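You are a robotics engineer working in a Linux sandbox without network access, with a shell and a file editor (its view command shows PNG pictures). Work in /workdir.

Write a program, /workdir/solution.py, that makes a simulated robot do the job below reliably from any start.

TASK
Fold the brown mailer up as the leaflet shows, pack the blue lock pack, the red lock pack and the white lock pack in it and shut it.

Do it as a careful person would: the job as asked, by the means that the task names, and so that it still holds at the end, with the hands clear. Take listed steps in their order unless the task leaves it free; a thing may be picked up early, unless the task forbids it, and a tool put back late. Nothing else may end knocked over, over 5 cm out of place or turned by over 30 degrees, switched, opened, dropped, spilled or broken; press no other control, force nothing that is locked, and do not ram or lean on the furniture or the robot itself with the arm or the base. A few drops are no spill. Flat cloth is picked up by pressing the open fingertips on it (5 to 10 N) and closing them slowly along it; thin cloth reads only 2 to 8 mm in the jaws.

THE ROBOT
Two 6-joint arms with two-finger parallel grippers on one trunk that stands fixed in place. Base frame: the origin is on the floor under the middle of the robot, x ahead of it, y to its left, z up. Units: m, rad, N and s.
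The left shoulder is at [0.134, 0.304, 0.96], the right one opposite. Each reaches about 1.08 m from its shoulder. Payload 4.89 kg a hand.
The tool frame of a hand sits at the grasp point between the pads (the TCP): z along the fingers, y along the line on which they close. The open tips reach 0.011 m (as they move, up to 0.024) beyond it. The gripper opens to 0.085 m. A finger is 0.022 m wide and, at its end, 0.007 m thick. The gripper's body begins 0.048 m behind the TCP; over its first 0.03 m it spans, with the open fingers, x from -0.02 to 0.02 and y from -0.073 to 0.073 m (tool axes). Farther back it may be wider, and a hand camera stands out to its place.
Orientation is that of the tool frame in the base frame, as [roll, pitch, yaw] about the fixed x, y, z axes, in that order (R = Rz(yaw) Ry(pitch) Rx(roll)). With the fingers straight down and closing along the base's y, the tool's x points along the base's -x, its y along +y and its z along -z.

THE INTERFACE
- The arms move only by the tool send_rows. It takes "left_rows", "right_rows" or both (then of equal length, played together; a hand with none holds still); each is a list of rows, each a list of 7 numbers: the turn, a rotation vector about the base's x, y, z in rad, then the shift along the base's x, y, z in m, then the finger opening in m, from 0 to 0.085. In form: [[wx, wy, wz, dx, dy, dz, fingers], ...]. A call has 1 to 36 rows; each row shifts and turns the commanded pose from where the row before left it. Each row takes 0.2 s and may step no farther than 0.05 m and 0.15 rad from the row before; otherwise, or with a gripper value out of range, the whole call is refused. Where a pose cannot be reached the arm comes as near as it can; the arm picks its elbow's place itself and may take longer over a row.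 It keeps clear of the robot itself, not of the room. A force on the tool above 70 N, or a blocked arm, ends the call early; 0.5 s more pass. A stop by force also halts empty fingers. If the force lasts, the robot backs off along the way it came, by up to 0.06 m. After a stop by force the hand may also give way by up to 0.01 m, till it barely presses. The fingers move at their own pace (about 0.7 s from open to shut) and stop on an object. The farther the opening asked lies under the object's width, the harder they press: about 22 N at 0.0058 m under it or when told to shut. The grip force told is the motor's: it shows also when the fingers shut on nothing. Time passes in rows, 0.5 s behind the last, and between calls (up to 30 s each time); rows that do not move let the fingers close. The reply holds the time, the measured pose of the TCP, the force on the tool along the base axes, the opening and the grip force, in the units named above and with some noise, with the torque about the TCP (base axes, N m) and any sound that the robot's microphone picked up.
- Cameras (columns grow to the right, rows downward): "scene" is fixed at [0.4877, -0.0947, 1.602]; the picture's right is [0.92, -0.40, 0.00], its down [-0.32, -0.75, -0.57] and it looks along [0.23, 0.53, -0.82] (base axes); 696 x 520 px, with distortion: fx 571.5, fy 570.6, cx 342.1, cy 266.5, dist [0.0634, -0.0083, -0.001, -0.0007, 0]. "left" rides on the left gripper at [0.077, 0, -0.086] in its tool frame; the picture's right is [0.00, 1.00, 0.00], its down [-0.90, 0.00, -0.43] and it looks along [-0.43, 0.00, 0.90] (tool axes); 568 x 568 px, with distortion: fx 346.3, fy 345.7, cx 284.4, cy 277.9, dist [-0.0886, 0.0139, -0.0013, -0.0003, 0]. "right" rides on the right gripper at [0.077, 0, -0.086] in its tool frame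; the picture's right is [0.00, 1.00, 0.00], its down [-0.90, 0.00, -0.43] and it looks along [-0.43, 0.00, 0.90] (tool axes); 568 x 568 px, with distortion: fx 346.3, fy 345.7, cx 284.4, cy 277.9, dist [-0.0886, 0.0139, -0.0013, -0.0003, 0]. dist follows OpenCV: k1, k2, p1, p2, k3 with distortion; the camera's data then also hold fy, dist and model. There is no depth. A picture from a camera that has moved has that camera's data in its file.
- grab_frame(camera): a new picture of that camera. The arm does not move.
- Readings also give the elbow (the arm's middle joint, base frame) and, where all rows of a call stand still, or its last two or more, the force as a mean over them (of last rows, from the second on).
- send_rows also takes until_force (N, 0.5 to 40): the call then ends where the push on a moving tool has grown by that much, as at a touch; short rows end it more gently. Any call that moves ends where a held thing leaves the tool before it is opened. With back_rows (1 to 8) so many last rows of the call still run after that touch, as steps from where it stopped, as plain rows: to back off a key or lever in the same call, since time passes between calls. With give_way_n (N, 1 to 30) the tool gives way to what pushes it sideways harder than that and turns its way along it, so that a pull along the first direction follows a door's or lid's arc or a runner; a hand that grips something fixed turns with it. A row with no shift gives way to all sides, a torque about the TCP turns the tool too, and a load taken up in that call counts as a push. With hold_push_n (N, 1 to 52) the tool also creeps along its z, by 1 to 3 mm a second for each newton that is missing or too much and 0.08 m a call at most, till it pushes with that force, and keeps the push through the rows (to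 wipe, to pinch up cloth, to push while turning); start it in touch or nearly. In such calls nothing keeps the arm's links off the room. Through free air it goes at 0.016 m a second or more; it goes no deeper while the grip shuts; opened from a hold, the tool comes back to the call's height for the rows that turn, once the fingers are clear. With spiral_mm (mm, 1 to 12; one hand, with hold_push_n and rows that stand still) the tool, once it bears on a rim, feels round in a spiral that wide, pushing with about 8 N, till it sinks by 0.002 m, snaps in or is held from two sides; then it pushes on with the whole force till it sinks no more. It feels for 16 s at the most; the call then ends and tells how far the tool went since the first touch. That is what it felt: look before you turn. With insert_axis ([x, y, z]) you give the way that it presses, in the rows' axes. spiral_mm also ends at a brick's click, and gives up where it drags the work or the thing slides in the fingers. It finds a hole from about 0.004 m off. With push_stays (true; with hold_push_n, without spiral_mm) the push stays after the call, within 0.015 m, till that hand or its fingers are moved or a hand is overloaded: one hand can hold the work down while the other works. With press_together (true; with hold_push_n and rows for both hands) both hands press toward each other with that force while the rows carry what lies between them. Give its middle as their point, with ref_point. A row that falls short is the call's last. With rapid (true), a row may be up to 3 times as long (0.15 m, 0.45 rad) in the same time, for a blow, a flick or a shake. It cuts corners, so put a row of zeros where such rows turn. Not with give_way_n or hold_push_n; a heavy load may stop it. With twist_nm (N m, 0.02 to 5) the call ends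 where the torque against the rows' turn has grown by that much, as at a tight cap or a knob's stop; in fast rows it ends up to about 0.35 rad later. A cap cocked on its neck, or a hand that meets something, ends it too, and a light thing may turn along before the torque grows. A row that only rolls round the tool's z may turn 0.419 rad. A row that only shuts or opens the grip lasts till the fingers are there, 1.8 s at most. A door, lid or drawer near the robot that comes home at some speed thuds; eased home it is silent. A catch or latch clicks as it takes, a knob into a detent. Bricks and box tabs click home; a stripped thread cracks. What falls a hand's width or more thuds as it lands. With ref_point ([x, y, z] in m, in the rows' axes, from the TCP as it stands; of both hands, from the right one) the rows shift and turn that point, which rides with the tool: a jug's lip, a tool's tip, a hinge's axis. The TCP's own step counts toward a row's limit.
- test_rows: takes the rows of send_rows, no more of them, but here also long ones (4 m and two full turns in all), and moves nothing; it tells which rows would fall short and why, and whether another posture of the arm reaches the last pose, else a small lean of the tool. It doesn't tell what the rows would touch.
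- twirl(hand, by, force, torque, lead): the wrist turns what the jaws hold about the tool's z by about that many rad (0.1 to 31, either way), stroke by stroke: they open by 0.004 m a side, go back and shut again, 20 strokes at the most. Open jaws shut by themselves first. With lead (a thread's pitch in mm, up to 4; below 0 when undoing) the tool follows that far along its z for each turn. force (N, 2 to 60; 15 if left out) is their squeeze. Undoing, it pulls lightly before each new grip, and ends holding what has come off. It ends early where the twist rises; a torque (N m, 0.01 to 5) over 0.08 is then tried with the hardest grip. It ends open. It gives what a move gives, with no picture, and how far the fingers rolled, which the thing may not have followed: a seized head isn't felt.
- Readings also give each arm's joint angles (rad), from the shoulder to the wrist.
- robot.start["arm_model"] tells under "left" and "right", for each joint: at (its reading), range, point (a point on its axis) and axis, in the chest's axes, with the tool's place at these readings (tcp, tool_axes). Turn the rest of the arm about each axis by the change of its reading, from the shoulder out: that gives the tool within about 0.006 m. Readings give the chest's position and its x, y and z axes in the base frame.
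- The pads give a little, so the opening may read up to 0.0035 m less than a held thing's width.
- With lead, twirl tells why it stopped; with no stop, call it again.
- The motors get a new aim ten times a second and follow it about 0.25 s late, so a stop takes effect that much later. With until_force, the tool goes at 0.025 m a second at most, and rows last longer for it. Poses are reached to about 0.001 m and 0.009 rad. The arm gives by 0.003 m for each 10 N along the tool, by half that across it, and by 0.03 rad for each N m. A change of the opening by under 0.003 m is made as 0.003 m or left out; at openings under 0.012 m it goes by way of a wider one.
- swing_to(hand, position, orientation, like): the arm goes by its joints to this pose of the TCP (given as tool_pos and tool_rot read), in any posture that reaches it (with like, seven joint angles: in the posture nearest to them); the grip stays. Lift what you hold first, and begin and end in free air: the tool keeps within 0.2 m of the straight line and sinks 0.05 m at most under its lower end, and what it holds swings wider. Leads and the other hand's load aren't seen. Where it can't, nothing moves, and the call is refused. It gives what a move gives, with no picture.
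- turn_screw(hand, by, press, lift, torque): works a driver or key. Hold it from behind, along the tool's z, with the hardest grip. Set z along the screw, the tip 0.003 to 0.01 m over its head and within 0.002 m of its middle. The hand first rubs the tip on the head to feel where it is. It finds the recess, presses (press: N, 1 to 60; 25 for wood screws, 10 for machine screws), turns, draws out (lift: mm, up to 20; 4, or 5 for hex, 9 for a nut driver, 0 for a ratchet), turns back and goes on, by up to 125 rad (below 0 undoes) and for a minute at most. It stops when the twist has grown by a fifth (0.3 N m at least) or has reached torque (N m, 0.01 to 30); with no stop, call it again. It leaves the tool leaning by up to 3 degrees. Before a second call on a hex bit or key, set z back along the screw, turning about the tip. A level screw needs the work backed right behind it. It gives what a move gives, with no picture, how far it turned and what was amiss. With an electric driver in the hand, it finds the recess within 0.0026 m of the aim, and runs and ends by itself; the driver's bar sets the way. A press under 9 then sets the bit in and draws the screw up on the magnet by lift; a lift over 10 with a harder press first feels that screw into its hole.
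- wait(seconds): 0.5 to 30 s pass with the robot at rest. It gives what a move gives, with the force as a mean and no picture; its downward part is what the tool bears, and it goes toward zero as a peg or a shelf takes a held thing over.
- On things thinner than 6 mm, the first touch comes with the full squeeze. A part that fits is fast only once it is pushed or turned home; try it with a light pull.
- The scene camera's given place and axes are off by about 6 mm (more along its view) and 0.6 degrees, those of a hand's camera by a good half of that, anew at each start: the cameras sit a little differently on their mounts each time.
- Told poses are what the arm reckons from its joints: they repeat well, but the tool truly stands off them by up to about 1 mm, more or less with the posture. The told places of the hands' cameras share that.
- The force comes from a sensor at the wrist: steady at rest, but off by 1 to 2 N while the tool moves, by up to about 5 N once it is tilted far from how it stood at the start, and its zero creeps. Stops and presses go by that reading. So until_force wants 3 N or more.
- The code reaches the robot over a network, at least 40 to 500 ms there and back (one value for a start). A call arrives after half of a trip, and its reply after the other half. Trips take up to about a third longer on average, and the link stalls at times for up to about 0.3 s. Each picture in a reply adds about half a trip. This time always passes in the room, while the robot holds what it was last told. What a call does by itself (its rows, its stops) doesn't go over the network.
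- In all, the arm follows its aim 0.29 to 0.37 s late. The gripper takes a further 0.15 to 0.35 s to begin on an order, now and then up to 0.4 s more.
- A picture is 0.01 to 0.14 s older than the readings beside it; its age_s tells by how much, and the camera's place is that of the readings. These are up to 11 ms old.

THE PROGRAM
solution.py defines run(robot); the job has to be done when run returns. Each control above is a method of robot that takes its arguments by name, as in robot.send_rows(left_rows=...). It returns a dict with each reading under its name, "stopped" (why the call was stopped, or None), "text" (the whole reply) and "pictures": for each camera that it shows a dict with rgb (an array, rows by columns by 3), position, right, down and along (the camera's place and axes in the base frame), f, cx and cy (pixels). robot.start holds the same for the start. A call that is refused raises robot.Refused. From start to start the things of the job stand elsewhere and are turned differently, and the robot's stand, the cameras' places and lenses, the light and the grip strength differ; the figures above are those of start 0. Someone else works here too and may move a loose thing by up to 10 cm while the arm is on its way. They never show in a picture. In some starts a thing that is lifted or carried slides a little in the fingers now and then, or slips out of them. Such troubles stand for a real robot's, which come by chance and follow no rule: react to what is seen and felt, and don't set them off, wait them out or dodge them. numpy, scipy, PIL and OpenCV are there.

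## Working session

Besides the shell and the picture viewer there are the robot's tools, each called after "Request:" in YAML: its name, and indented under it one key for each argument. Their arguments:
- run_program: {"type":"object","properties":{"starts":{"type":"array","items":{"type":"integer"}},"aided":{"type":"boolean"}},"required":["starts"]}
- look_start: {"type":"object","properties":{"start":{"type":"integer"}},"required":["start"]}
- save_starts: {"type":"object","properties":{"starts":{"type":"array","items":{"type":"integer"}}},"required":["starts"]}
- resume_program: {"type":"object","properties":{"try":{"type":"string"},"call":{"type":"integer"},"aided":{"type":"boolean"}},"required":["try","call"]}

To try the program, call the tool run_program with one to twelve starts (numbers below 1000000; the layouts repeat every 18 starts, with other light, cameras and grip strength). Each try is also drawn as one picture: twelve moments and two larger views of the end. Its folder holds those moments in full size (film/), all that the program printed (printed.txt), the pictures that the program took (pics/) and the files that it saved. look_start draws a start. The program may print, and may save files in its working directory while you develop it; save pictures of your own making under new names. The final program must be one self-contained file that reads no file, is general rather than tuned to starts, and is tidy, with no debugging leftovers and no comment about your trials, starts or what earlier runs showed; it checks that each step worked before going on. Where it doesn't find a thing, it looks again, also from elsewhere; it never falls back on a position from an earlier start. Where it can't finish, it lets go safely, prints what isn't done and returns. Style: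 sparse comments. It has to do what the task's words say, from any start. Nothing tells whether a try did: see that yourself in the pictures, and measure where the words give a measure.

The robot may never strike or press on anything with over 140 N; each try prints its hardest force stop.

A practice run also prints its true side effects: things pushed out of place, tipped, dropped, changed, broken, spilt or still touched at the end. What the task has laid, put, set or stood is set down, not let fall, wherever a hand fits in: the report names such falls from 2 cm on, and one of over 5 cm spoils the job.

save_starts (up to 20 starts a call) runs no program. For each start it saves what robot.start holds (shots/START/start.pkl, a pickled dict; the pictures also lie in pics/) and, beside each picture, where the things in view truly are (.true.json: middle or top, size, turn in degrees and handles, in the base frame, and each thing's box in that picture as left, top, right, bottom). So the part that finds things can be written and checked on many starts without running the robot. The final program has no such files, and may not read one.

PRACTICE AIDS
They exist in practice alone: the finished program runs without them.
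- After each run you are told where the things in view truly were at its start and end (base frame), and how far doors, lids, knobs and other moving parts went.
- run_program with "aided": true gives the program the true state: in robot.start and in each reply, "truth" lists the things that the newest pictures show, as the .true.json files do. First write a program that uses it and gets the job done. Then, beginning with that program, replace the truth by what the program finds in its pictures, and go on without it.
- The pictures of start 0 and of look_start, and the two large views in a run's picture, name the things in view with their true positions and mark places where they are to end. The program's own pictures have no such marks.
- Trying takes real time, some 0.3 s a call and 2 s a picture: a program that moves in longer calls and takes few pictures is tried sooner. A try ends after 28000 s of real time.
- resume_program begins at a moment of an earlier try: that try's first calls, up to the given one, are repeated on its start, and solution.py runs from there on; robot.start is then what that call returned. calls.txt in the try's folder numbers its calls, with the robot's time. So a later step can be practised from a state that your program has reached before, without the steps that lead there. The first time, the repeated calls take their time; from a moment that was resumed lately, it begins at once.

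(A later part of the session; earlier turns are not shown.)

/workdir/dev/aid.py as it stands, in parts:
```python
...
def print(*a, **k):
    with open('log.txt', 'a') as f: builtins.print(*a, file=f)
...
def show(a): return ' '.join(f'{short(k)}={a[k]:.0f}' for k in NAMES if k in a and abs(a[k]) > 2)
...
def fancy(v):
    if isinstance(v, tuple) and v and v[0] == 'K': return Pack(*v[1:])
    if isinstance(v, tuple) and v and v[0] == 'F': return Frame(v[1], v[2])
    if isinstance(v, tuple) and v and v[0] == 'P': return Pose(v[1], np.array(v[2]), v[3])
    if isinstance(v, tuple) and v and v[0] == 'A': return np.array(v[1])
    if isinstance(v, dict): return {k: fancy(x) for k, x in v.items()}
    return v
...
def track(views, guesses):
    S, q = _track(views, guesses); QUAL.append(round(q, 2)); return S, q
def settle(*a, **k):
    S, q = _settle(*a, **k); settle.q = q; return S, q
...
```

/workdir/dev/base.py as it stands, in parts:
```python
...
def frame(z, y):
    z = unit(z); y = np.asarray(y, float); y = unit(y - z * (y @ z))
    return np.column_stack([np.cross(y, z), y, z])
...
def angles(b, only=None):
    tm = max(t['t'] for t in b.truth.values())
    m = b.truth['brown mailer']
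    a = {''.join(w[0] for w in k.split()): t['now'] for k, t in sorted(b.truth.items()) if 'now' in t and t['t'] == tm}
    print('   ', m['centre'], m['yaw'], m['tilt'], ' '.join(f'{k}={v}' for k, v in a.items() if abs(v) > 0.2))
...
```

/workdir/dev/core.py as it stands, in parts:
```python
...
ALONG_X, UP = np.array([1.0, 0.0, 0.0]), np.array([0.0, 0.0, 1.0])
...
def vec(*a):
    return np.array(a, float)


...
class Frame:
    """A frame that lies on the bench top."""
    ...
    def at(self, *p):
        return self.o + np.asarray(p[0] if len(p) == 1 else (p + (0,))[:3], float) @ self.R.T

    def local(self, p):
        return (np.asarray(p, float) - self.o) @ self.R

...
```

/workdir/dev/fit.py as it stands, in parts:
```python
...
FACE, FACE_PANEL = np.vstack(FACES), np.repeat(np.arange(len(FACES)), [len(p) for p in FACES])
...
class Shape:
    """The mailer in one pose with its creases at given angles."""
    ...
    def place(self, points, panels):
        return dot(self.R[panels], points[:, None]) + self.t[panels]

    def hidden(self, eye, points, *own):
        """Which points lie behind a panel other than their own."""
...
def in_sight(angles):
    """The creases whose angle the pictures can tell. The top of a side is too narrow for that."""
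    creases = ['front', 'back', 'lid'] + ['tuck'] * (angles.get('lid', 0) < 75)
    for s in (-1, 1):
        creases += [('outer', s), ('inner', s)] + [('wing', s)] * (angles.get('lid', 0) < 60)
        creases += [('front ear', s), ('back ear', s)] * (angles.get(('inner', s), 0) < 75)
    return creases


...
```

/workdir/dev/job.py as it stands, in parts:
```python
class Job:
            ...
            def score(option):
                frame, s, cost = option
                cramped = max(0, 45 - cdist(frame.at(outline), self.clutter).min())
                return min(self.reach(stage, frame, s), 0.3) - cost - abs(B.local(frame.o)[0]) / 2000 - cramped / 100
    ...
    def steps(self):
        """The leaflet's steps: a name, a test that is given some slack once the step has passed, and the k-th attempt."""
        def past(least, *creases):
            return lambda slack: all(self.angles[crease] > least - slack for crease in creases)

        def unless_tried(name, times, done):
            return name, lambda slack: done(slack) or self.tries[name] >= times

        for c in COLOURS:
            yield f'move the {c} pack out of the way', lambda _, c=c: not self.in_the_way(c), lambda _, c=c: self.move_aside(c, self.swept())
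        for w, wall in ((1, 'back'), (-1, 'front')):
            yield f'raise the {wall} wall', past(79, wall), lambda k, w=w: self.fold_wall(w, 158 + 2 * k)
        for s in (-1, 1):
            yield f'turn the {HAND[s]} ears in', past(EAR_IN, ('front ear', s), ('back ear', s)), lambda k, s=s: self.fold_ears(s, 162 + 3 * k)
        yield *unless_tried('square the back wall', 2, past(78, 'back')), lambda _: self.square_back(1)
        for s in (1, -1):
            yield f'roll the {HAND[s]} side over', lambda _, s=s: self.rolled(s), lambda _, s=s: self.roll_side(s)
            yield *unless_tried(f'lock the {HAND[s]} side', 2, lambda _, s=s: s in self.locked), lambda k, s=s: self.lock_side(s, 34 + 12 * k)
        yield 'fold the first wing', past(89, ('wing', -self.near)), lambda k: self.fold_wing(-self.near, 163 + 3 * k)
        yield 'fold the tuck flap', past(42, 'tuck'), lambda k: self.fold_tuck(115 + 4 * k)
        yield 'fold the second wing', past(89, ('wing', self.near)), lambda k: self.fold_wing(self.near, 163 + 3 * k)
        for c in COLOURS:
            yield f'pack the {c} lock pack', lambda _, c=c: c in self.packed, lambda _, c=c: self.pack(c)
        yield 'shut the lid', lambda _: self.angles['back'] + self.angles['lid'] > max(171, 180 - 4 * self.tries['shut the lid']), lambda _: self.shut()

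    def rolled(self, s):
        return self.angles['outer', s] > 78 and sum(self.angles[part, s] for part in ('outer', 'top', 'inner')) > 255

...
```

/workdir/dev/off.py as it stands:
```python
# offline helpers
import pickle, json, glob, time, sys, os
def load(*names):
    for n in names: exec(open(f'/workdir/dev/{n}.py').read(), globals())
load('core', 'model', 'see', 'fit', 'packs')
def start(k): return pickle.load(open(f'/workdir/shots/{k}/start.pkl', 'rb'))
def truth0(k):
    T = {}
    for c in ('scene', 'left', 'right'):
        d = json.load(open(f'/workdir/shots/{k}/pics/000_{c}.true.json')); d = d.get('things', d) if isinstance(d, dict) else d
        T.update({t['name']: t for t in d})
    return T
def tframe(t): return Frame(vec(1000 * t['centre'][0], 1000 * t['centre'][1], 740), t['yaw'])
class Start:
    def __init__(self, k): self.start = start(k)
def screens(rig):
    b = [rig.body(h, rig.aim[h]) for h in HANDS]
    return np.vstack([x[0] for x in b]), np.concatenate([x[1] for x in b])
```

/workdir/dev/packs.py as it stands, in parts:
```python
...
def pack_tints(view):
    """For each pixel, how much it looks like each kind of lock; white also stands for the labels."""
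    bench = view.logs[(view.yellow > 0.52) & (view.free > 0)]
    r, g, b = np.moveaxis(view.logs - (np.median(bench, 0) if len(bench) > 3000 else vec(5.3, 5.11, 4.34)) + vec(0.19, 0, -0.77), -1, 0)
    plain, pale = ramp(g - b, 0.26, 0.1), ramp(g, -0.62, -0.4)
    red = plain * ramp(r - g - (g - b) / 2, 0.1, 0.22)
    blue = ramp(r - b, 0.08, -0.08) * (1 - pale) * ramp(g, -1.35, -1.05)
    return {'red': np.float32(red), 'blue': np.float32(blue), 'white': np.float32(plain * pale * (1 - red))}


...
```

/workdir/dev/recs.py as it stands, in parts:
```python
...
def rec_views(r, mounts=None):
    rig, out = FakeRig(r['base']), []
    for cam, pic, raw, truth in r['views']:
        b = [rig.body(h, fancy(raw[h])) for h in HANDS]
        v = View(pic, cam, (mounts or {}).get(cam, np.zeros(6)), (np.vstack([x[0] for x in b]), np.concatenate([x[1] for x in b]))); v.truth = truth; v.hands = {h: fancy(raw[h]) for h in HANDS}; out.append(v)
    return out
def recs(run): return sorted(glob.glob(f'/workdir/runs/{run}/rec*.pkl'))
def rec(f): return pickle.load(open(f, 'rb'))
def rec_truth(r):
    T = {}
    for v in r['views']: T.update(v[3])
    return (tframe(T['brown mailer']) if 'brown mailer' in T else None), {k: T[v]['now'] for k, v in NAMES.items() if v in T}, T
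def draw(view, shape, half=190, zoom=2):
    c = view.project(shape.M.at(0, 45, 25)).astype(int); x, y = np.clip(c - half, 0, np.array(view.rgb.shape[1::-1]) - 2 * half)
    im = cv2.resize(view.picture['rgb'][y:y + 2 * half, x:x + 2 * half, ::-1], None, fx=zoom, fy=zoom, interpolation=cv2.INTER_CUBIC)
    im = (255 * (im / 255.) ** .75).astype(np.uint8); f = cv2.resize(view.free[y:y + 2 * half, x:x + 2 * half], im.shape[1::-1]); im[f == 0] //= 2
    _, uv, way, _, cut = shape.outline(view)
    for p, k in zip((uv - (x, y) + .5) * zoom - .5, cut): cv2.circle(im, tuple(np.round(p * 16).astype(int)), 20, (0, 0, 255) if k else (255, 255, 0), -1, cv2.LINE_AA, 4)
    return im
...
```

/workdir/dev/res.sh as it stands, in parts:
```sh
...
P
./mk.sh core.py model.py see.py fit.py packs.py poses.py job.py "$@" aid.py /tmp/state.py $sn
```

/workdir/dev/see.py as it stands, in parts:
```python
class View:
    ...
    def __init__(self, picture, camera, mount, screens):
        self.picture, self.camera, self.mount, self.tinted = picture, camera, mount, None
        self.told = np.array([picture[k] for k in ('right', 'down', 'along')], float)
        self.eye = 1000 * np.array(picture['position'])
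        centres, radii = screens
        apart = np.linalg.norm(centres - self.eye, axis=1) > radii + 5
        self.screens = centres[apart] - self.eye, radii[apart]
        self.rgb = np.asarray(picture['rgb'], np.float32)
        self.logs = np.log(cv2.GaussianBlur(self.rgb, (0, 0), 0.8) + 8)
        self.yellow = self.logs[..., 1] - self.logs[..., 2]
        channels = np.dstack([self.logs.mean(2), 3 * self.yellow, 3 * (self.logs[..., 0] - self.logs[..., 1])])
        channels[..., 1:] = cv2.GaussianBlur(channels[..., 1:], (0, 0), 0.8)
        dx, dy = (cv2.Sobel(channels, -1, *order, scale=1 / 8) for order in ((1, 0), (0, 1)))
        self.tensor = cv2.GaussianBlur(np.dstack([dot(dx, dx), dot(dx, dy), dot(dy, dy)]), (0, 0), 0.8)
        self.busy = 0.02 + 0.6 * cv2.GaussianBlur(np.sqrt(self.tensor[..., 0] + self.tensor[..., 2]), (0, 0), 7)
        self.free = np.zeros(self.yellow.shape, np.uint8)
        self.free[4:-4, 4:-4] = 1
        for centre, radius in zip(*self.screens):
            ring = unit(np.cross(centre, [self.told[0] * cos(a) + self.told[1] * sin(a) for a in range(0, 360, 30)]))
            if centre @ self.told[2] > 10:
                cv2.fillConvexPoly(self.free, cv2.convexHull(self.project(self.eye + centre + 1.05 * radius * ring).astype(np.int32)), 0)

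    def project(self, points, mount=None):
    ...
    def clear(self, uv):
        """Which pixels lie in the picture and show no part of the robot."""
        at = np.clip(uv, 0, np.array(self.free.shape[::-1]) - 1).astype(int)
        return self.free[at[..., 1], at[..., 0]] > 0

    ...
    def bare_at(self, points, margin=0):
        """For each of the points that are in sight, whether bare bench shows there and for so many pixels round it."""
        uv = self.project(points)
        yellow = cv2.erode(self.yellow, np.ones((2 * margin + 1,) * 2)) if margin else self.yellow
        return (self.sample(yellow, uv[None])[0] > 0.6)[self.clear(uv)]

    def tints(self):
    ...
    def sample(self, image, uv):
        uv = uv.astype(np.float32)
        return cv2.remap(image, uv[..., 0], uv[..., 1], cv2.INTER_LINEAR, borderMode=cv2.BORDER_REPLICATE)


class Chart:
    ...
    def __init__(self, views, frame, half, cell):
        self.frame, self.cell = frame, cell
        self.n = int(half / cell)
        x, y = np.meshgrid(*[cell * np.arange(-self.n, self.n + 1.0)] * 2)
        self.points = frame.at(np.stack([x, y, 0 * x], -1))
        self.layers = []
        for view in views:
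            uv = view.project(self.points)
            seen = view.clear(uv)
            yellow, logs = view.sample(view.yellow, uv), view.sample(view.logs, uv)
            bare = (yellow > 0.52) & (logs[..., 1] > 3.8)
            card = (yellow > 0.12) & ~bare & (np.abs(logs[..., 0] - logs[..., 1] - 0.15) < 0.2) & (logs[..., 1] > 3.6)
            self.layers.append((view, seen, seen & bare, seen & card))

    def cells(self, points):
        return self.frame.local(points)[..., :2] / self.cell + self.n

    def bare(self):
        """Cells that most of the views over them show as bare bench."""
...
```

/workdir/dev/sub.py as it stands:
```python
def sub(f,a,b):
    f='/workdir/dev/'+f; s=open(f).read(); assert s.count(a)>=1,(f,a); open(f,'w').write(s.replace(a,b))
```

```bash
cd /workdir
cd runs; cut -c1-210 050_start67/log.txt; for k in 68 73; do echo == $k; cut -c1-210 050_start$k/log.txt | grep -v ": touch;" | tail -12; done
```

```text
calibrate 9 0.95 740.3 [-0.9 -0.6]
edge 574.5 -135.03 [-401, -401, -321, -441, -381] 15 -1 1
   [35] row 6 (right hand): touch; the commanded pose now 
[41 t=115 r4] move_aside blue: B[ -0. 211.] 157 off(0,0,-0) q[0.91] 
   [50] row 6 (right hand): touch; the commanded pose now 
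[56 t=158 r5] move_aside red: B[ -1. 211.] 157 off(-0,0,0) q[0.91] 
[73 t=199 r6] drag: B[ 8. 46.] 87 off(11,-8,-3) q[0.88] 
[90 t=235 r7] drag: B[ 1. 36.] 90 off(1,-1,0) q[0.88] 
[116 t=311 r8] fold_wall 1 158: B[ 3. 37.] 91 off(1,-2,0) q[0.69] ba=92 li=-47 tu=26 Lbe=-43 Lw=-22 Rbe=-37 Rw=19 ERR li=-24-23 ERR tu=-1+27 ERR Lw=0-22 ERR Rw=0+19
   [120] row 7 (left hand): touch; the commanded pose now l
raise the front wall: the left hand was stopped: stopped in row 7 (left hand): the force on the tool changed by as much as was asked; the commanded pose now lies on the row's line, as far along as the tool got
looking again: the mailer cannot be made out
== 68
   [453] white found 202 mm away
[453 t=1268 r24] pack white: B[40. 75.] 14 off(-0,-0,0) q[0.77]  b[-49.   6.] r[-2.  4.]
[469 t=1306 r25] pack white: B[40. 75.] 14 off(-0,0,-0) q[0.8]  b[-50.   6.] r[-4.  5.] w[43.  4.]
[503 t=1391 r26] shut: B[40. 75.] 14 off(0,0,0) q[0.73] li=89 tu=84 Lt=62 Rfe=83 Rbe=79 Ri=74 ERR Li=85+5 ERR Ri=85-11 true ba=91 li=92 tu=88
roll the left side over: the right hand was stopped: stopped in row 6 (right hand): the force on the tool changed by as much as was asked; the commanded pose now lies on the row's line, as far along as the tool
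[512 t=1423 r27] roll_side -1: B[40. 75.] 14 off(0,-0,-0) q[0.73] Rbe=84 ERR Li=85+5 ERR Ri=85-11
roll the left side over: the right hand was stopped: stopped in row 7 (right hand): the force on the tool changed by as much as was asked; the commanded pose now lies on the row's line, as far along as the tool
[521 t=1452 r28] roll_side -1: B[40. 75.] 14 off(0,0,0) q[0.74]  ERR Li=85+6 ERR Ri=85-11
roll the left side over: the right hand was stopped: stopped in row 6 (right hand): the force on the tool changed by as much as was asked; the commanded pose now lies on the row's line, as far along as the tool
[530 t=1481 r29] roll_side -1: B[40. 75.] 14 off(0,0,-0) q[0.74]  ERR Li=85+8 ERR Ri=85-11
roll the left side over: the right hand was stopped: stopped in row 7 (right hand): the force on the tool changed by as much as was asked; the commanded pose now lies on the row's line, as far along as the tool
[539 t=1510 r30] roll_side -1: B[40. 75.] 14 off(-0,-0,0) q[0.73]  ERR Li=85+5 ERR Ri=85-10
== 73
[490 t=1326 r25] pack blue: B[39. 74.] 17 off(-0,0,-0) q[0.78]  b[-39.   4.]
[507 t=1371 r26] pack red: B[39. 74.] 17 off(0,-0,0) q[0.79] Li=91 b[-50.   5.] r[-2.  6.]
[524 t=1418 r27] pack white: B[39. 74.] 17 off(-0,-0,-0) q[0.76] Ri=89 b[-50.   6.] r[-6.  6.] w[43.  5.]
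[557 t=1496 r28] shut: B[38. 75.] 17 off(-0,1,-0) q[0.75] li=89 tu=84 Lt=62 Ri=76 ERR Li=84+5 ERR Ri=85-9 true ba=91 li=92 tu=88
roll the left side over: the right hand was stopped: stopped in row 6 (right hand): the force on the tool changed by as much as was asked; the commanded pose now lies on the row's line, as far along as the tool
[566 t=1527 r29] roll_side -1: B[38. 75.] 17 off(-0,-0,-0) q[0.76]  ERR Li=84+5 ERR Ri=85-9
roll the left side over: the right hand was stopped: stopped in row 7 (right hand): the force on the tool changed by as much as was asked; the commanded pose now lies on the row's line, as far along as the tool
[575 t=1555 r30] roll_side -1: B[38. 76.] 17 off(0,0,0) q[0.75]  ERR Li=84+5 ERR Ri=85-9
roll the left side over: the right hand was stopped: stopped in row 7 (right hand): the force on the tool changed by as much as was asked; the commanded pose now lies on the row's line, as far along as the tool
[584 t=1582 r31] roll_side -1: B[38. 75.] 17 off(-0,-0,-0) q[0.75]  ERR Li=84+6 ERR Ri=85-9
roll the left side over: the right hand was stopped: stopped in row 6 (right hand): the force on the tool changed by as much as was asked; the commanded pose now lies on the row's line, as far along as the tool
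[593 t=1610 r32] roll_side -1: B[38. 76.] 17 off(-0,0,0) q[0.73]  ERR Li=84+6 ERR Ri=85-9
```

```bash
cd /workdir/runs; for k in 57 59 62 64 66 71 72 78 88 68 73; do echo == $k; grep -v ": touch; the\|heard: click\|^edge\|^calib" 050_start$k/log.txt | grep -v "^\[[0-9]* t=[^E]*$" | cut -c1-200 | head -12; grep -o "r[0-9]*\] [a-z_]*" 050_start$k/log.txt | cut -d' ' -f2 | tr '\n' ' '; echo; done
```

```text
== 57
[120 t=299 r8] fold_wall 1 158: B[ 1. 35.] 91 off(-1,-2,1) q[0.68] ba=92 li=-45 tu=21 Lbe=-39 Lw=-22 Rbe=-37 Rw=15 ERR li=-23-22 ERR tu=-1+21 ERR Lw=0-22 ERR Rw=0+15
[470 t=1148 r22] shut: B[17. 62.] 1 off(-1,1,-0) q[0.71] ba=96 li=83 tu=90 Li=97 ERR li=92-9 ERR Li=85+12 true li=92
move_aside drag drag drag fold_wall fold_wall carry fold_ears fold_ears roll_side roll_side carry fold_wing fold_tuck fold_wing pack pack pack shut 
== 59
[415 t=989 r20] pack red: B[39. 62.] -2 off(-0,-0,0) q[0.76] Lt=85 Li=103 ERR Li=84+18 b[-51.   6.] r[-1.  5.]
[432 t=1032 r21] pack white: B[40. 62.] -2 off(0,0,0) q[0.77]  ERR Li=84+19 b[-51.   5.] r[-4.  5.] w[43.  4.]
[466 t=1105 r22] shut: B[38. 63.] -2 off(-1,1,0) q[0.75] fr=85 ba=97 li=85 tu=89 Ri=103 ERR li=92-6 ERR Li=84+19 ERR Ri=85+18 true li=92
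move_aside move_aside drag drag fold_wall fold_wall carry fold_ears fold_ears roll_side roll_side carry fold_wing fold_tuck fold_wing pack pack pack shut 
== 62
[399 t=1081 r19] pack red: B[-2. 64.] 5 off(-2,-0,-0) q[0.76] Li=95 POSE ERR [-2.1  0.6] 0.5 ERR Li=85+10 b[-52.   4.] r[-1.  3.]
[416 t=1132 r20] pack white: B[-2. 64.] 5 off(0,0,0) q[0.78]  ERR Li=85+11 b[-52.   5.] r[-6.  4.] w[41.  4.]
[448 t=1211 r21] shut: B[-2. 64.] 5 off(0,1,0) q[0.68] ba=96 li=84 tu=90 ERR li=92-8 ERR Li=85+11 true li=92
move_aside drag drag fold_wall fold_wall carry fold_ears fold_ears roll_side roll_side carry fold_wing fold_tuck fold_wing pack pack pack shut 
== 64
   confirm [(0, 161), (0, 210), (10, 237)]
pack the blue lock pack: the blue pack is not in the fingers
   [375] blue found 96 mm away
[459 t=1206 r22] shut: B[-1. 62.] 0 off(-0,1,-0) q[0.73] ba=97 li=85 tu=89 Li=103 ERR li=92-6 ERR Li=85+19 true li=92
drag drag fold_wall fold_wall carry fold_ears fold_ears roll_side roll_side carry fold_wing fold_tuck fold_wing pack pack pack pack shut 
== 66
pack the blue lock pack: the blue pack is not in the fingers
   [396] blue found 88 mm away
[482 t=1221 r23] shut: B[-2. 66.] -0 off(-1,1,0) q[0.7] fr=85 ba=96 li=83 tu=90 ERR li=92-8 true li=92
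move_aside drag drag drag fold_wall fold_wall carry fold_ears fold_ears roll_side roll_side carry fold_wing fold_tuck fold_wing pack pack pack pack shut 
== 71
[459 t=1237 r21] shut: B[40. 62.] 4 off(-1,0,-0) q[0.78] li=92 tu=89 Lt=85 Li=92 Ri=97 ERR Ri=85+11 true li=92
drag drag drag fold_wall fold_wall carry fold_ears fold_ears roll_side roll_side carry fold_wing fold_tuck fold_wing pack pack pack shut 
== 72
[461 t=1124 r21] shut: B[21. 62.] -2 off(0,1,0) q[0.72] ba=95 li=83 tu=90 ERR ba=91+4 ERR li=92-9 ERR Li=85+19 true ba=91 li=92 tu=88
drag drag drag fold_wall fold_wall carry fold_ears fold_ears roll_side roll_side carry fold_wing fold_tuck fold_wing pack pack pack shut 
== 78
[44 t=113 r4] drag: B[ 8. 45.] -91 off(-10,8,-1) q[0.83]  POSE ERR [2.2 0.3] 0.2
[61 t=152 r5] drag: B[ 3. 37.] -89 off(-2,3,1) q[0.83]  POSE ERR [2.2 0.4] 0.7
   [391] row 6 (right hand): the held thing left the tool; 
pack the white lock pack: the right hand was stopped on its way: stopped in row 6 (right hand): the held thing left the tool; the commanded pose is now the measured one
   [400] white not sighted within 150 in 1 views
   [400] white found 227 mm away
[450 t=1137 r22] shut: B[ 1. 63.] 1 off(0,1,-0) q[0.71] ba=96 li=83 tu=90 Li=96 ERR li=92-9 ERR Li=85+11 true li=92
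drag drag fold_wall fold_wall carry fold_ears fold_ears roll_side roll_side carry fold_wing fold_tuck fold_wing pack pack pack pack shut 
== 88
   confirm [(0, 0), (0, 186), (18, 434)]
[465 t=1081 r23] shut: B[ 2. 63.] -2 off(1,1,0) q[0.73] ba=95 li=83 tu=90 ERR li=92-9 ERR Li=85+11 true li=92
move_aside drag drag drag fold_wall fold_wall carry fold_ears fold_ears roll_side roll_side carry fold_wing fold_tuck fold_wing pack pack pack shut 
== 68
   [444] row 3 (right hand): the held thing left the tool; 
pack the white lock pack: the right hand was stopped on its way: stopped in row 3 (right hand): the held thing left the tool; the commanded pose is now the measured one
   [453] white not sighted within 150 in 1 views
   [453] white found 202 mm away
[503 t=1391 r26] shut: B[40. 75.] 14 off(0,0,0) q[0.73] li=89 tu=84 Lt=62 Rfe=83 Rbe=79 Ri=74 ERR Li=85+5 ERR Ri=85-11 true ba=91 li=92 tu=88
roll the left side over: the right hand was stopped: stopped in row 6 (right hand): the force on the tool changed by as much as was asked; the commanded pose now lies on the row's line, as far along a
[512 t=1423 r27] roll_side -1: B[40. 75.] 14 off(0,-0,-0) q[0.73] Rbe=84 ERR Li=85+5 ERR Ri=85-11
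roll the left side over: the right hand was stopped: stopped in row 7 (right hand): the force on the tool changed by as much as was asked; the commanded pose now lies on the row's line, as far along a
[521 t=1452 r28] roll_side -1: B[40. 75.] 14 off(0,0,0) q[0.74]  ERR Li=85+6 ERR Ri=85-11
roll the left side over: the right hand was stopped: stopped in row 6 (right hand): the force on the tool changed by as much as was asked; the commanded pose now lies on the row's line, as far along a
[530 t=1481 r29] roll_side -1: B[40. 75.] 14 off(0,0,-0) q[0.74]  ERR Li=85+8 ERR Ri=85-11
roll the left side over: the right hand was stopped: stopped in row 7 (right hand): the force on the tool changed by as much as was asked; the commanded pose now lies on the row's line, as far along a
move_aside move_aside drag drag fold_wall fold_wall carry fold_ears carry fold_ears roll_side carry roll_side carry fold_wing fold_tuck fold_wing pack pack pack pack shut roll_side roll_side roll_side roll_side 
== 73
[135 t=353 r9] fold_wall 1 158: B[32. 36.] 91 off(-0,-2,0) q[0.68] ba=91 li=-44 tu=19 Lbe=-39 Lw=-21 Rbe=-38 Rw=18 ERR li=-22-22 ERR tu=-1+21 ERR Lw=0-21 ERR Rw=0+18
   confirm [(1, 167), (5, 217), (0, 174)]
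[190 t=534 r12] drag: B[34. 42.] 93 off(7,-4,3) q[0.86] li=-18 tu=-8 Lfe=7 Lbe=-33 Lw=-17 ERR li=-22+4 ERR tu=-1-7 ERR Lw=-1-16
[217 t=615 r13] fold_wall -1 160: B[34. 41.] 93 off(-0,0,-0) q[0.83] fr=90 Lfe=-38 Lw=-13 Rfe=-36 ERR Lw=-1-12
[557 t=1496 r28] shut: B[38. 75.] 17 off(-0,1,-0) q[0.75] li=89 tu=84 Lt=62 Ri=76 ERR Li=84+5 ERR Ri=85-9 true ba=91 li=92 tu=88
roll the left side over: the right hand was stopped: stopped in row 6 (right hand): the force on the tool changed by as much as was asked; the commanded pose now lies on the row's line, as far along a
[566 t=1527 r29] roll_side -1: B[38. 75.] 17 off(-0,-0,-0) q[0.76]  ERR Li=84+5 ERR Ri=85-9
roll the left side over: the right hand was stopped: stopped in row 7 (right hand): the force on the tool changed by as much as was asked; the commanded pose now lies on the row's line, as far along a
[575 t=1555 r30] roll_side -1: B[38. 76.] 17 off(0,0,0) q[0.75]  ERR Li=84+5 ERR Ri=85-9
roll the left side over: the right hand was stopped: stopped in row 7 (right hand): the force on the tool changed by as much as was asked; the commanded pose now lies on the row's line, as far along a
[584 t=1582 r31] roll_side -1: B[38. 75.] 17 off(-0,-0,-0) q[0.75]  ERR Li=84+6 ERR Ri=85-9
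roll the left side over: the right hand was stopped: stopped in row 6 (right hand): the force on the tool changed by as much as was asked; the commanded pose now lies on the row's line, as far along a
move_aside move_aside drag drag drag fold_wall fold_wall drag fold_wall carry fold_ears carry fold_ears roll_side carry roll_side carry fold_wing fold_tuck fold_wing pack pack pack shut roll_side roll_side roll_side roll_side 
```

```bash
cd /workdir/dev && export OMP_NUM_THREADS=1 OPENBLAS_NUM_THREADS=1 && cat > v17.py <<'P'
# v17.py run:n ... -> overlay of truth (top) and tracker (bottom) for records with their own mounts
exec(open('/workdir/dev/recs.py').read())
def case(key):
    run,n=key.split(':'); r=rec(glob.glob(f'/workdir/runs/{run}/rec{int(n):03d}.pkl')[0]); st=fancy(r['state']); V=rec_views(r,st['mounts'])[:2]; M,a,T=rec_truth(r)
    G=Shape(st['M'],st['angles']); return V,G,Shape(Frame(vec(*M.o[:2],st['M'].o[2]),M.yaw),{**G.angles,**a})
if __name__=='__main__':
    ims=[]
    for key in sys.argv[1:]:
        V,G,T=case(key); S,q=track(V,[G]); T2,q2=settle(T,V,[],(3,2,2))
        print(key,'guess',round(G.score(V)),'track',round(S.score(V)),round(q,2),show(S.angles),'| true',round(T2.score(V)),round(q2,2),show(T.angles))
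        ims+=[np.hstack([draw(v,X,200,2) for v in V]) for X in (T2,S)]
    cv2.imwrite('m0.png',np.vstack(ims[:2]))
P
python3 v17.py 050_start67:8 050_start57:8 050_start73:9; sed -n 115,124p ../runs/050_start67/calls.txt; grep -v ": touch; the" ../runs/050_start73/log.txt | sed -n 8,14p | cut -c1-200
```

```text
050_start67:8 guess -100 track 147 0.69 ba=92 li=-47 tu=26 Lbe=-43 Lw=-21 Rbe=-37 Rw=20 | true 69 0.83 ba=93 li=-24 Lbe=-41 Rbe=-33
050_start57:8 guess -54 track 164 0.68 ba=92 li=-45 tu=21 Lbe=-39 Lw=-22 Rbe=-37 Rw=15 Ri=4 | true 107 0.8 ba=92 li=-23 Lbe=-36 Rbe=-33
050_start73:9 guess -75 track 106 0.68 ba=91 li=-44 tu=19 Lfe=7 Lbe=-39 Lw=-21 Li=5 Rbe=-38 Rw=18 Ro=2 | true 50 0.82 ba=92 li=-22 Lbe=-36 Rbe=-33
115 311.6 s grab_frame
116 312.0 s grab_frame
117 320.7 s send_rows
118 323.7 s send_rows
119 329.8 s send_rows
120 333.8 s send_rows
121 335.3 s send_rows
122 337.2 s send_rows
123 338.7 s send_rows
124 340.6 s send_rows
[135 t=353 r9] fold_wall 1 158: B[32. 36.] 91 off(-0,-2,0) q[0.68] ba=91 li=-44 tu=19 Lbe=-39 Lw=-21 Rbe=-38 Rw=18 ERR li=-22-22 ERR tu=-1+21 ERR Lw=0-21 ERR Rw=0+18
   confirm [(1, 167), (5, 217), (0, 174)]
[174 t=494 r11] fold_wall -1 158: B[ 78. 119.] 50 off(82,-47,-41) q[0.12, 0.88] ba=76 li=-25 Lbe=-28 Rbe=-30
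[190 t=534 r12] drag: B[34. 42.] 93 off(7,-4,3) q[0.86] li=-18 tu=-8 Lfe=7 Lbe=-33 Lw=-17 ERR li=-22+4 ERR tu=-1-7 ERR Lw=-1-16
[217 t=615 r13] fold_wall -1 160: B[34. 41.] 93 off(-0,0,-0) q[0.83] fr=90 Lfe=-38 Lw=-13 Rfe=-36 ERR Lw=-1-12
[228 t=654 r14] carry: B[102.  11.] 0 off(2,0,0) q[0.82] li=-23 Lbe=-29 Lw=-2
[256 t=730 r15] fold_ears -1 162: B[102.  12.] 0 off(-0,0,-0) q[0.82] fr=84 ba=81 Lfe=89 Lbe=96
```

View /workdir/dev/m0.png

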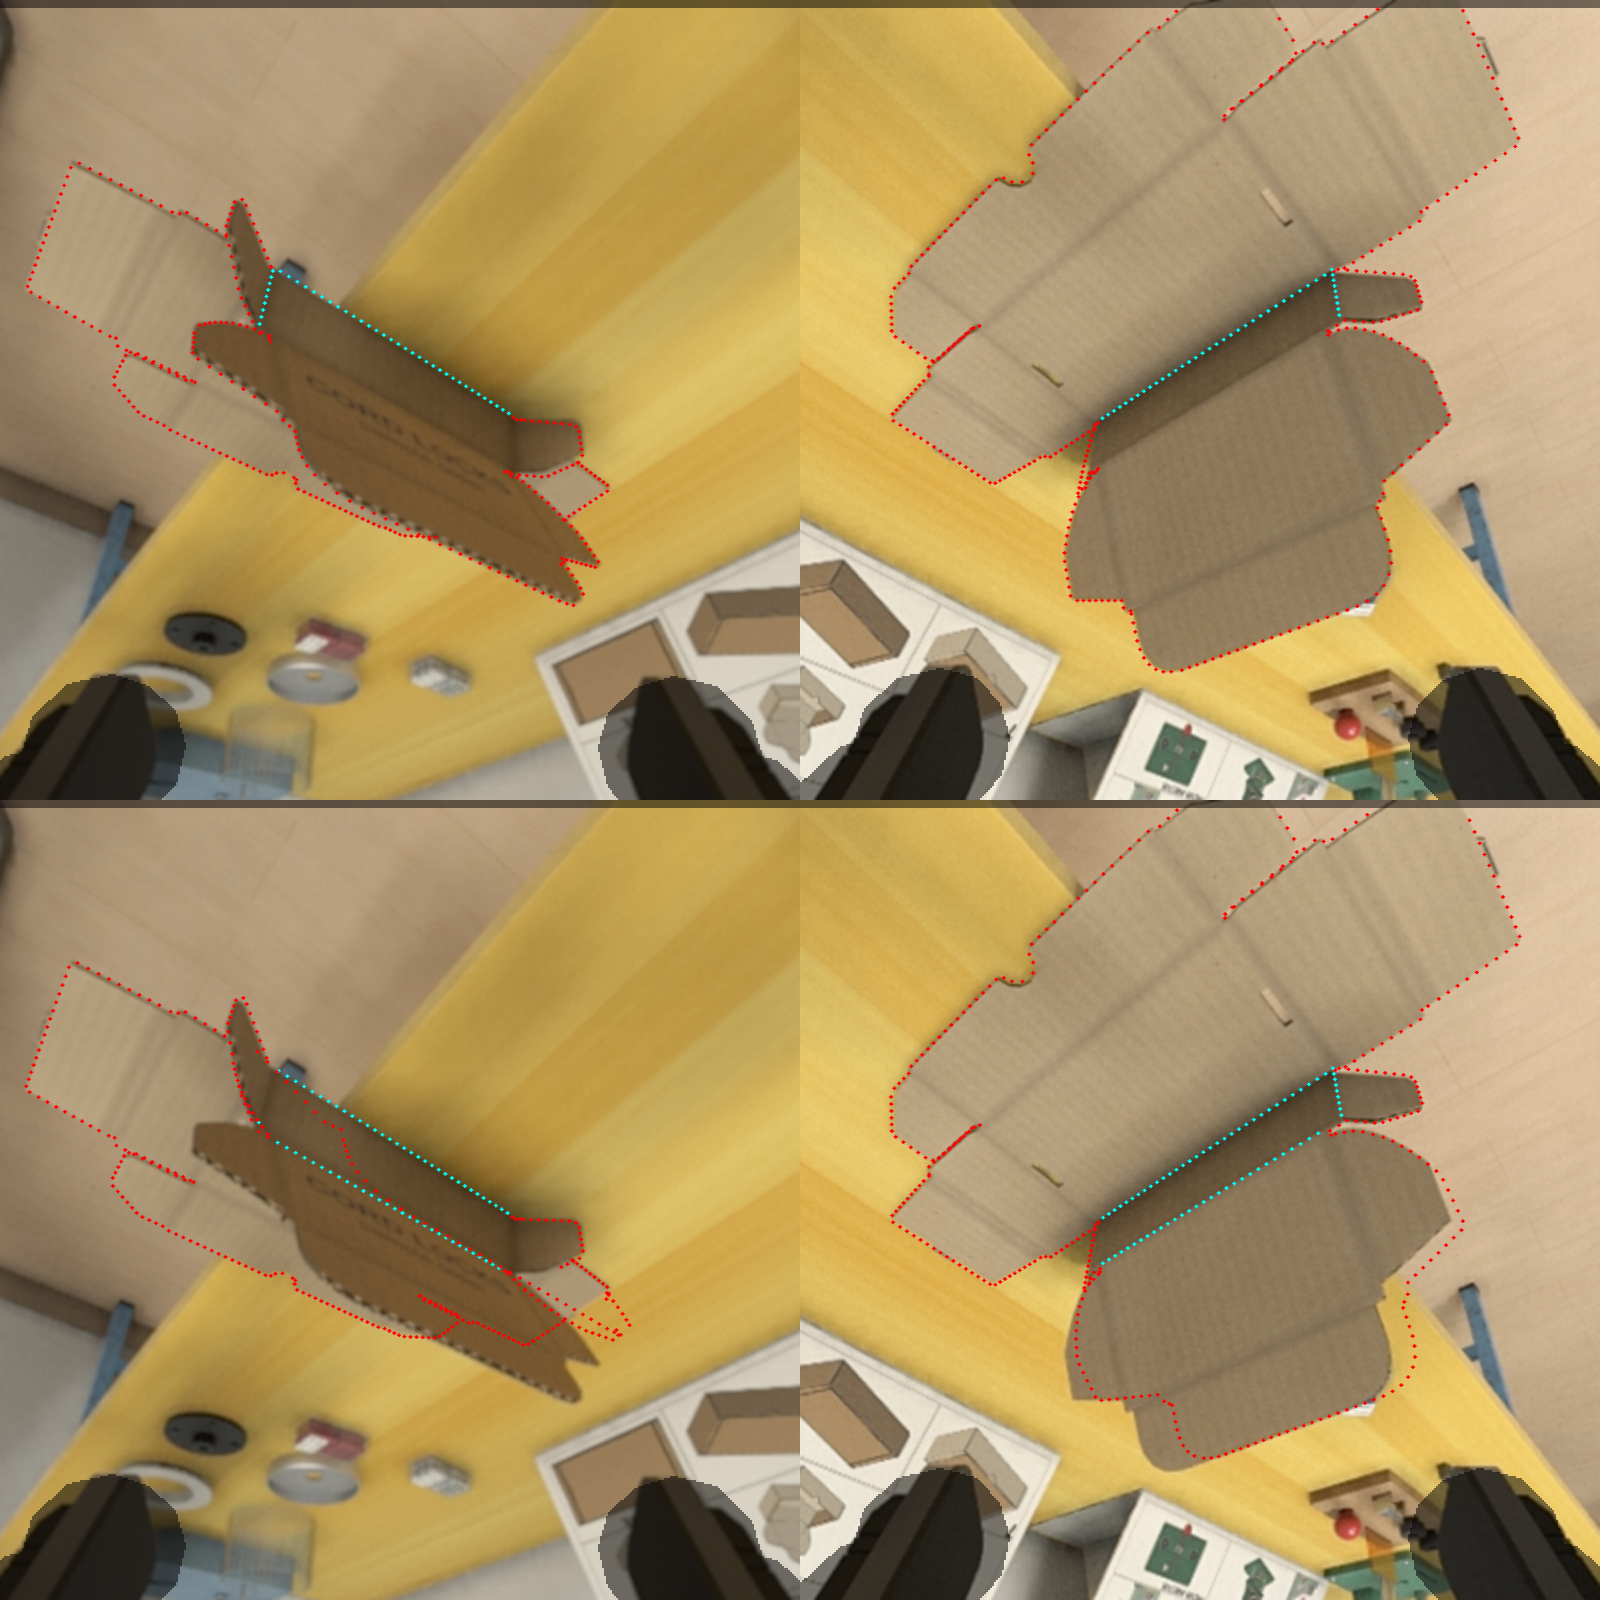

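```bash
cd /workdir/dev && export OMP_NUM_THREADS=1 OPENBLAS_NUM_THREADS=1 && cat > v18.py <<'P'
exec(open('/workdir/dev/recs.py').read())
C,Bn=[],[]
for f in sorted(glob.glob('/workdir/runs/0[45][07]_start*/rec*.pkl')):
    if '040_' in f: continue
    r=rec(f)
    if r['kind']!='follow' or not r['views']: continue
    st=fancy(r['state']); M,a,T=rec_truth(r)
    if M is None or T['brown mailer'].get('tilt',0)>3: continue
    S=Shape(Frame(vec(*M.o[:2],st['M'].o[2]),M.yaw),{**st['angles'],**a})
    for v in rec_views(r,st['mounts'])[:2]:
        med=np.median(v.logs[(v.yellow>.52)&(v.free>0)],0)
        uv=v.project(S.place(FACE,FACE_PANEL)); uv=uv[v.clear(uv)]
        if len(uv): x=v.sample(v.logs,uv[None])[0]; C.append(np.hstack([x,x-med]))
        g=np.array([(x,y,0) for x in range(-190,191,12) for y in range(15,200,12)],float); p=st['B'].at(g); p=p[~S.hidden(v.eye,p+UP*-2)]
        p=p[cdist(p,[P.o for P in st['packs'].values()]).min(1)>70]; uv=v.project(p); uv=uv[v.clear(uv)]
        if len(uv): x=v.sample(v.logs,uv[None])[0]; Bn.append(np.hstack([x,x-med]))
C,Bn=np.vstack(C),np.vstack(Bn); np.savez('/tmp/col.npz',C=C,B=Bn)
def H(X,fx,fy,rx,ry): return np.log1p(np.histogram2d(fy(X),fx(X),400,[ry,rx])[0])[::-1]
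ims=[]
for o,rs in ((0,((0,1.3),(-.1,.6),(3,5.6))),(3,((-.8,.5),(-.3,.4),(-2,.6)))):
    gb=lambda X:X[:,o+1]-X[:,o+2]; rg=lambda X:X[:,o]-X[:,o+1]; g=lambda X:X[:,o+1]; row=[]
    for fy,ry in ((rg,rs[1]),(g,rs[2])):
        a,b=H(C,gb,fy,rs[0],ry),H(Bn,gb,fy,rs[0],ry); im=np.dstack([0*a,b/b.max(),a/a.max()])**.6*255; im=cv2.resize(im.astype(np.uint8),(600,600))
        for k in range(14):
            x=rs[0][0]+k*.1; cv2.putText(im,f'{x:.1f}',(int(k*.1/1.3*600),595),0,.35,(255,255,255))
        for y in np.linspace(*ry,8): cv2.putText(im,f'{y:.2f}',(0,int(600-(y-ry[0])/(ry[1]-ry[0])*600)),0,.35,(255,255,255))
        row.append(im)
    ims.append(np.hstack(row))
cv2.imwrite('m0.png',np.vstack(ims))
P
python3 v18.py
```

```text
(no output)
```

View /workdir/dev/m0.png

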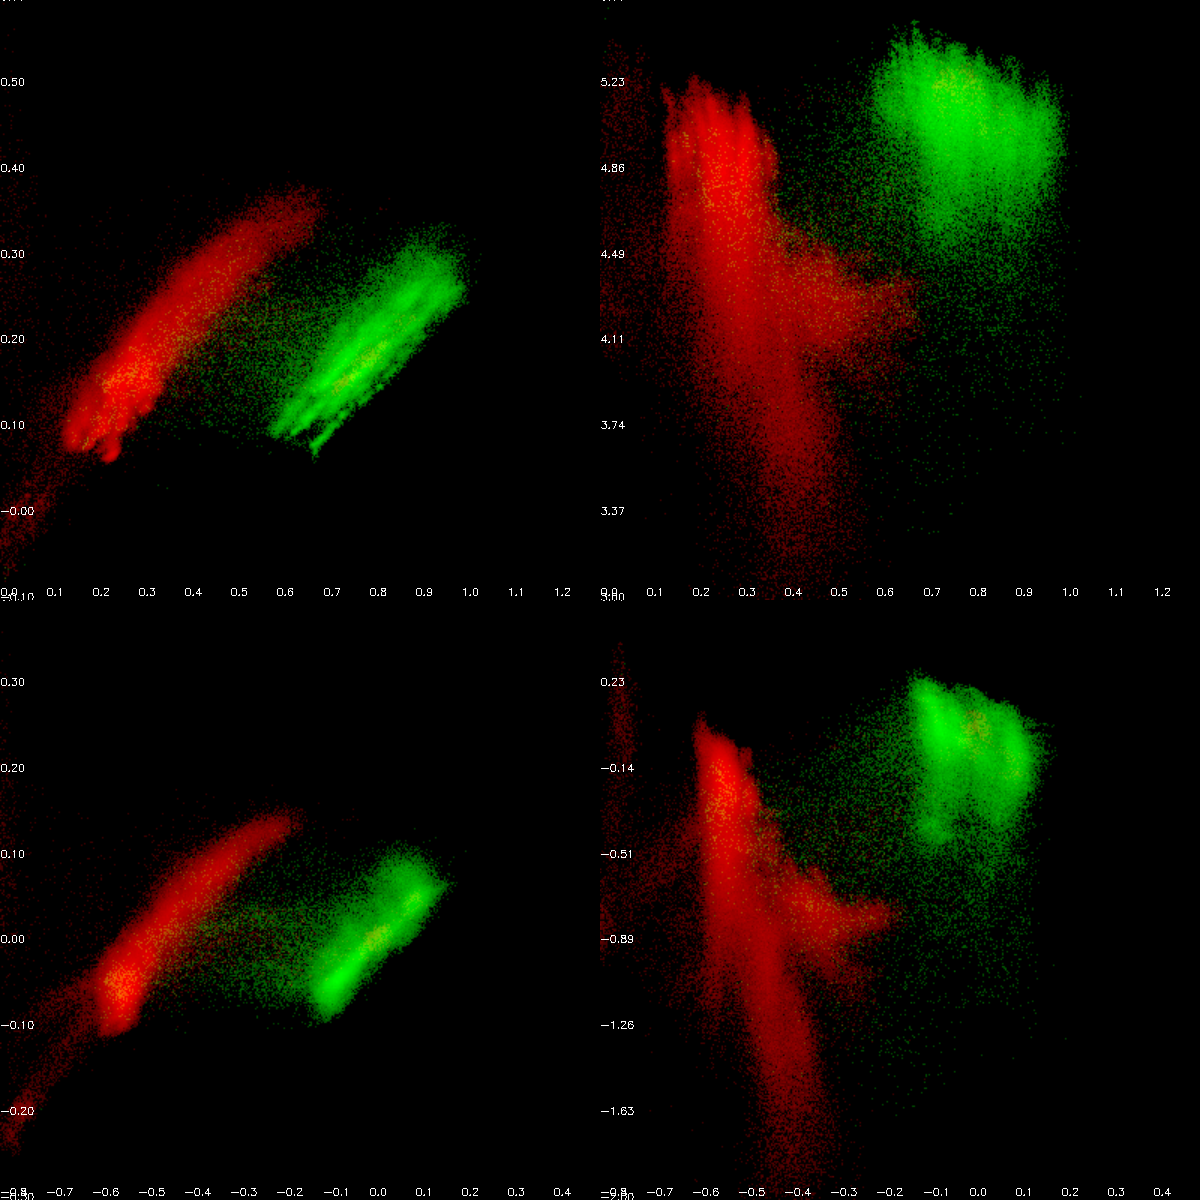

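```bash
cd /workdir/dev && export OMP_NUM_THREADS=1 OPENBLAS_NUM_THREADS=1 && python3 - <<'P'
from sub import sub
sub('see.py', """        self.yellow = self.logs[..., 1] - self.logs[..., 2]
        channels = np.dstack([self.logs.mean(2), 3 * self.yellow, 3 * (self.logs[..., 0] - self.logs[..., 1])])
""", """        red, yellow = self.logs[..., 0] - self.logs[..., 1], self.logs[..., 1] - self.logs[..., 2]
        bare = (yellow > 0.52) & (yellow - 1.5 * red > 0.28)
        card = (yellow > 0.12) & (np.abs(red - 0.18) < 0.23) & (self.logs[..., 1] > 3.6) & ~bare
        self.bare, self.card = np.float32(bare), np.float32(card)
        channels = np.dstack([self.logs.mean(2), 3 * yellow, 3 * red])
""")
sub('see.py', "self.free = np.zeros(self.yellow.shape, np.uint8)", "self.free = np.zeros(bare.shape, np.uint8)")
sub('see.py', """        yellow = cv2.erode(self.yellow, np.ones((2 * margin + 1,) * 2)) if margin else self.yellow
        return (self.sample(yellow, uv[None])[0] > 0.6)[self.clear(uv)]
""", """        bare = cv2.erode(self.bare, np.ones((2 * margin + 1,) * 2)) if margin else self.bare
        return (self.sample(bare, uv[None])[0] > 0.9)[self.clear(uv)]
""")
sub('see.py', """            yellow, logs = view.sample(view.yellow, uv), view.sample(view.logs, uv)
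            bare = (yellow > 0.52) & (logs[..., 1] > 3.8)
            card = (yellow > 0.12) & ~bare & (np.abs(logs[..., 0] - logs[..., 1] - 0.15) < 0.2) & (logs[..., 1] > 3.6)
            self.layers.append((view, seen, seen & bare, seen & card))
""", """            self.layers.append((view, seen, *(seen & (view.sample(kind, uv) > 0.5) for kind in (view.bare, view.card))))
""")
sub('see.py', "bare = (yellow > 0.52) & (yellow - 1.5 * red > 0.28)\n", "bare = (yellow > 0.52) & (yellow - 1.5 * red > 0.28) & (self.logs[..., 1] > 3.8)\n")
sub('see.py', """    def cells(self, points):
        return self.frame.local(points)[..., :2] / self.cell + self.n

""", "")
sub('packs.py', "view.logs[(view.yellow > 0.52) & (view.free > 0)]", "view.logs[view.bare * view.free > 0]")
sub('fit.py', """    for s in (-1, 1):
        yield [dict(zip(""", """    for s in (-1, 1) * (angles.get('lid', 0) < 60):
        yield [dict(zip(""")
sub('fit.py', "creases += [('outer', s), ('inner', s)] + [('wing', s)] * (angles.get('lid', 0) < 60)", "creases += [('outer', s)] + [('inner', s), ('wing', s)] * (angles.get('lid', 0) < 60)")
sub('job.py', "return self.angles['outer', s] > 78 and sum(self.angles[part, s] for part in ('outer', 'top', 'inner')) > 255", "return self.angles['outer', s] > 78 and (s in self.locked or sum(self.angles[part, s] for part in ('outer', 'top', 'inner')) > 255)")
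P
grep -n "yellow\|\.cells(" see.py fit.py packs.py job.py | grep -v "^see.py:1[0-9]:"; python3 v17.py 050_start67:8 050_start57:8 050_start73:9 050_start68:26 050_start73:28 050_start57:22
```

```text
050_start67:8 guess 293 track 510 0.85 ba=93 li=-25 Lbe=-43 Rbe=-37 | true 506 0.83 ba=93 li=-24 Lbe=-41 Rbe=-33
050_start57:8 guess 323 track 512 0.85 ba=91 li=-24 Lbe=-39 Li=6 Rbe=-37 Ri=3 | true 504 0.8 ba=92 li=-23 Lbe=-36 Rbe=-33
050_start73:9 guess 347 track 506 0.88 ba=91 li=-22 Lbe=-38 Li=6 Rbe=-37 Ro=2 | true 500 0.82 ba=92 li=-22 Lbe=-36 Rbe=-33
050_start68:26 guess 278 track 309 0.66 fr=89 ba=95 li=83 tu=89 Lfe=89 Lbe=89 Lw=96 Lo=91 Lt=92 Li=91 Rfe=89 Rbe=89 Rw=97 Ro=90 Rt=92 Ri=87 | true 297 0.74 fr=89 ba=91 li=92 tu=88 Lfe=89 Lbe=89 Lw=96 Lo=89 Lt=94 Li=85 Rfe=89 Rbe=89 Rw=98 Ro=89 Rt=94 Ri=85
050_start73:28 guess 295 track 290 0.65 fr=87 ba=96 li=82 tu=89 Lfe=89 Lbe=89 Lw=98 Lo=90 Lt=92 Li=93 Rfe=89 Rbe=89 Rw=93 Ro=90 Rt=92 Ri=89 | true 293 0.74 fr=89 ba=91 li=92 tu=88 Lfe=89 Lbe=89 Lw=97 Lo=89 Lt=95 Li=84 Rfe=89 Rbe=89 Rw=94 Ro=89 Rt=94 Ri=85
050_start57:22 guess 255 track 305 0.7 fr=86 ba=96 li=83 tu=90 Lfe=89 Lbe=89 Lw=98 Lo=90 Lt=92 Li=93 Rfe=89 Rbe=89 Rw=94 Ro=91 Rt=92 Ri=85 | true 263 0.73 fr=90 ba=90 li=92 tu=89 Lfe=89 Lbe=89 Lw=98 Lo=89 Lt=94 Li=85 Rfe=90 Rbe=89 Rw=95 Ro=89 Rt=94 Ri=85
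```

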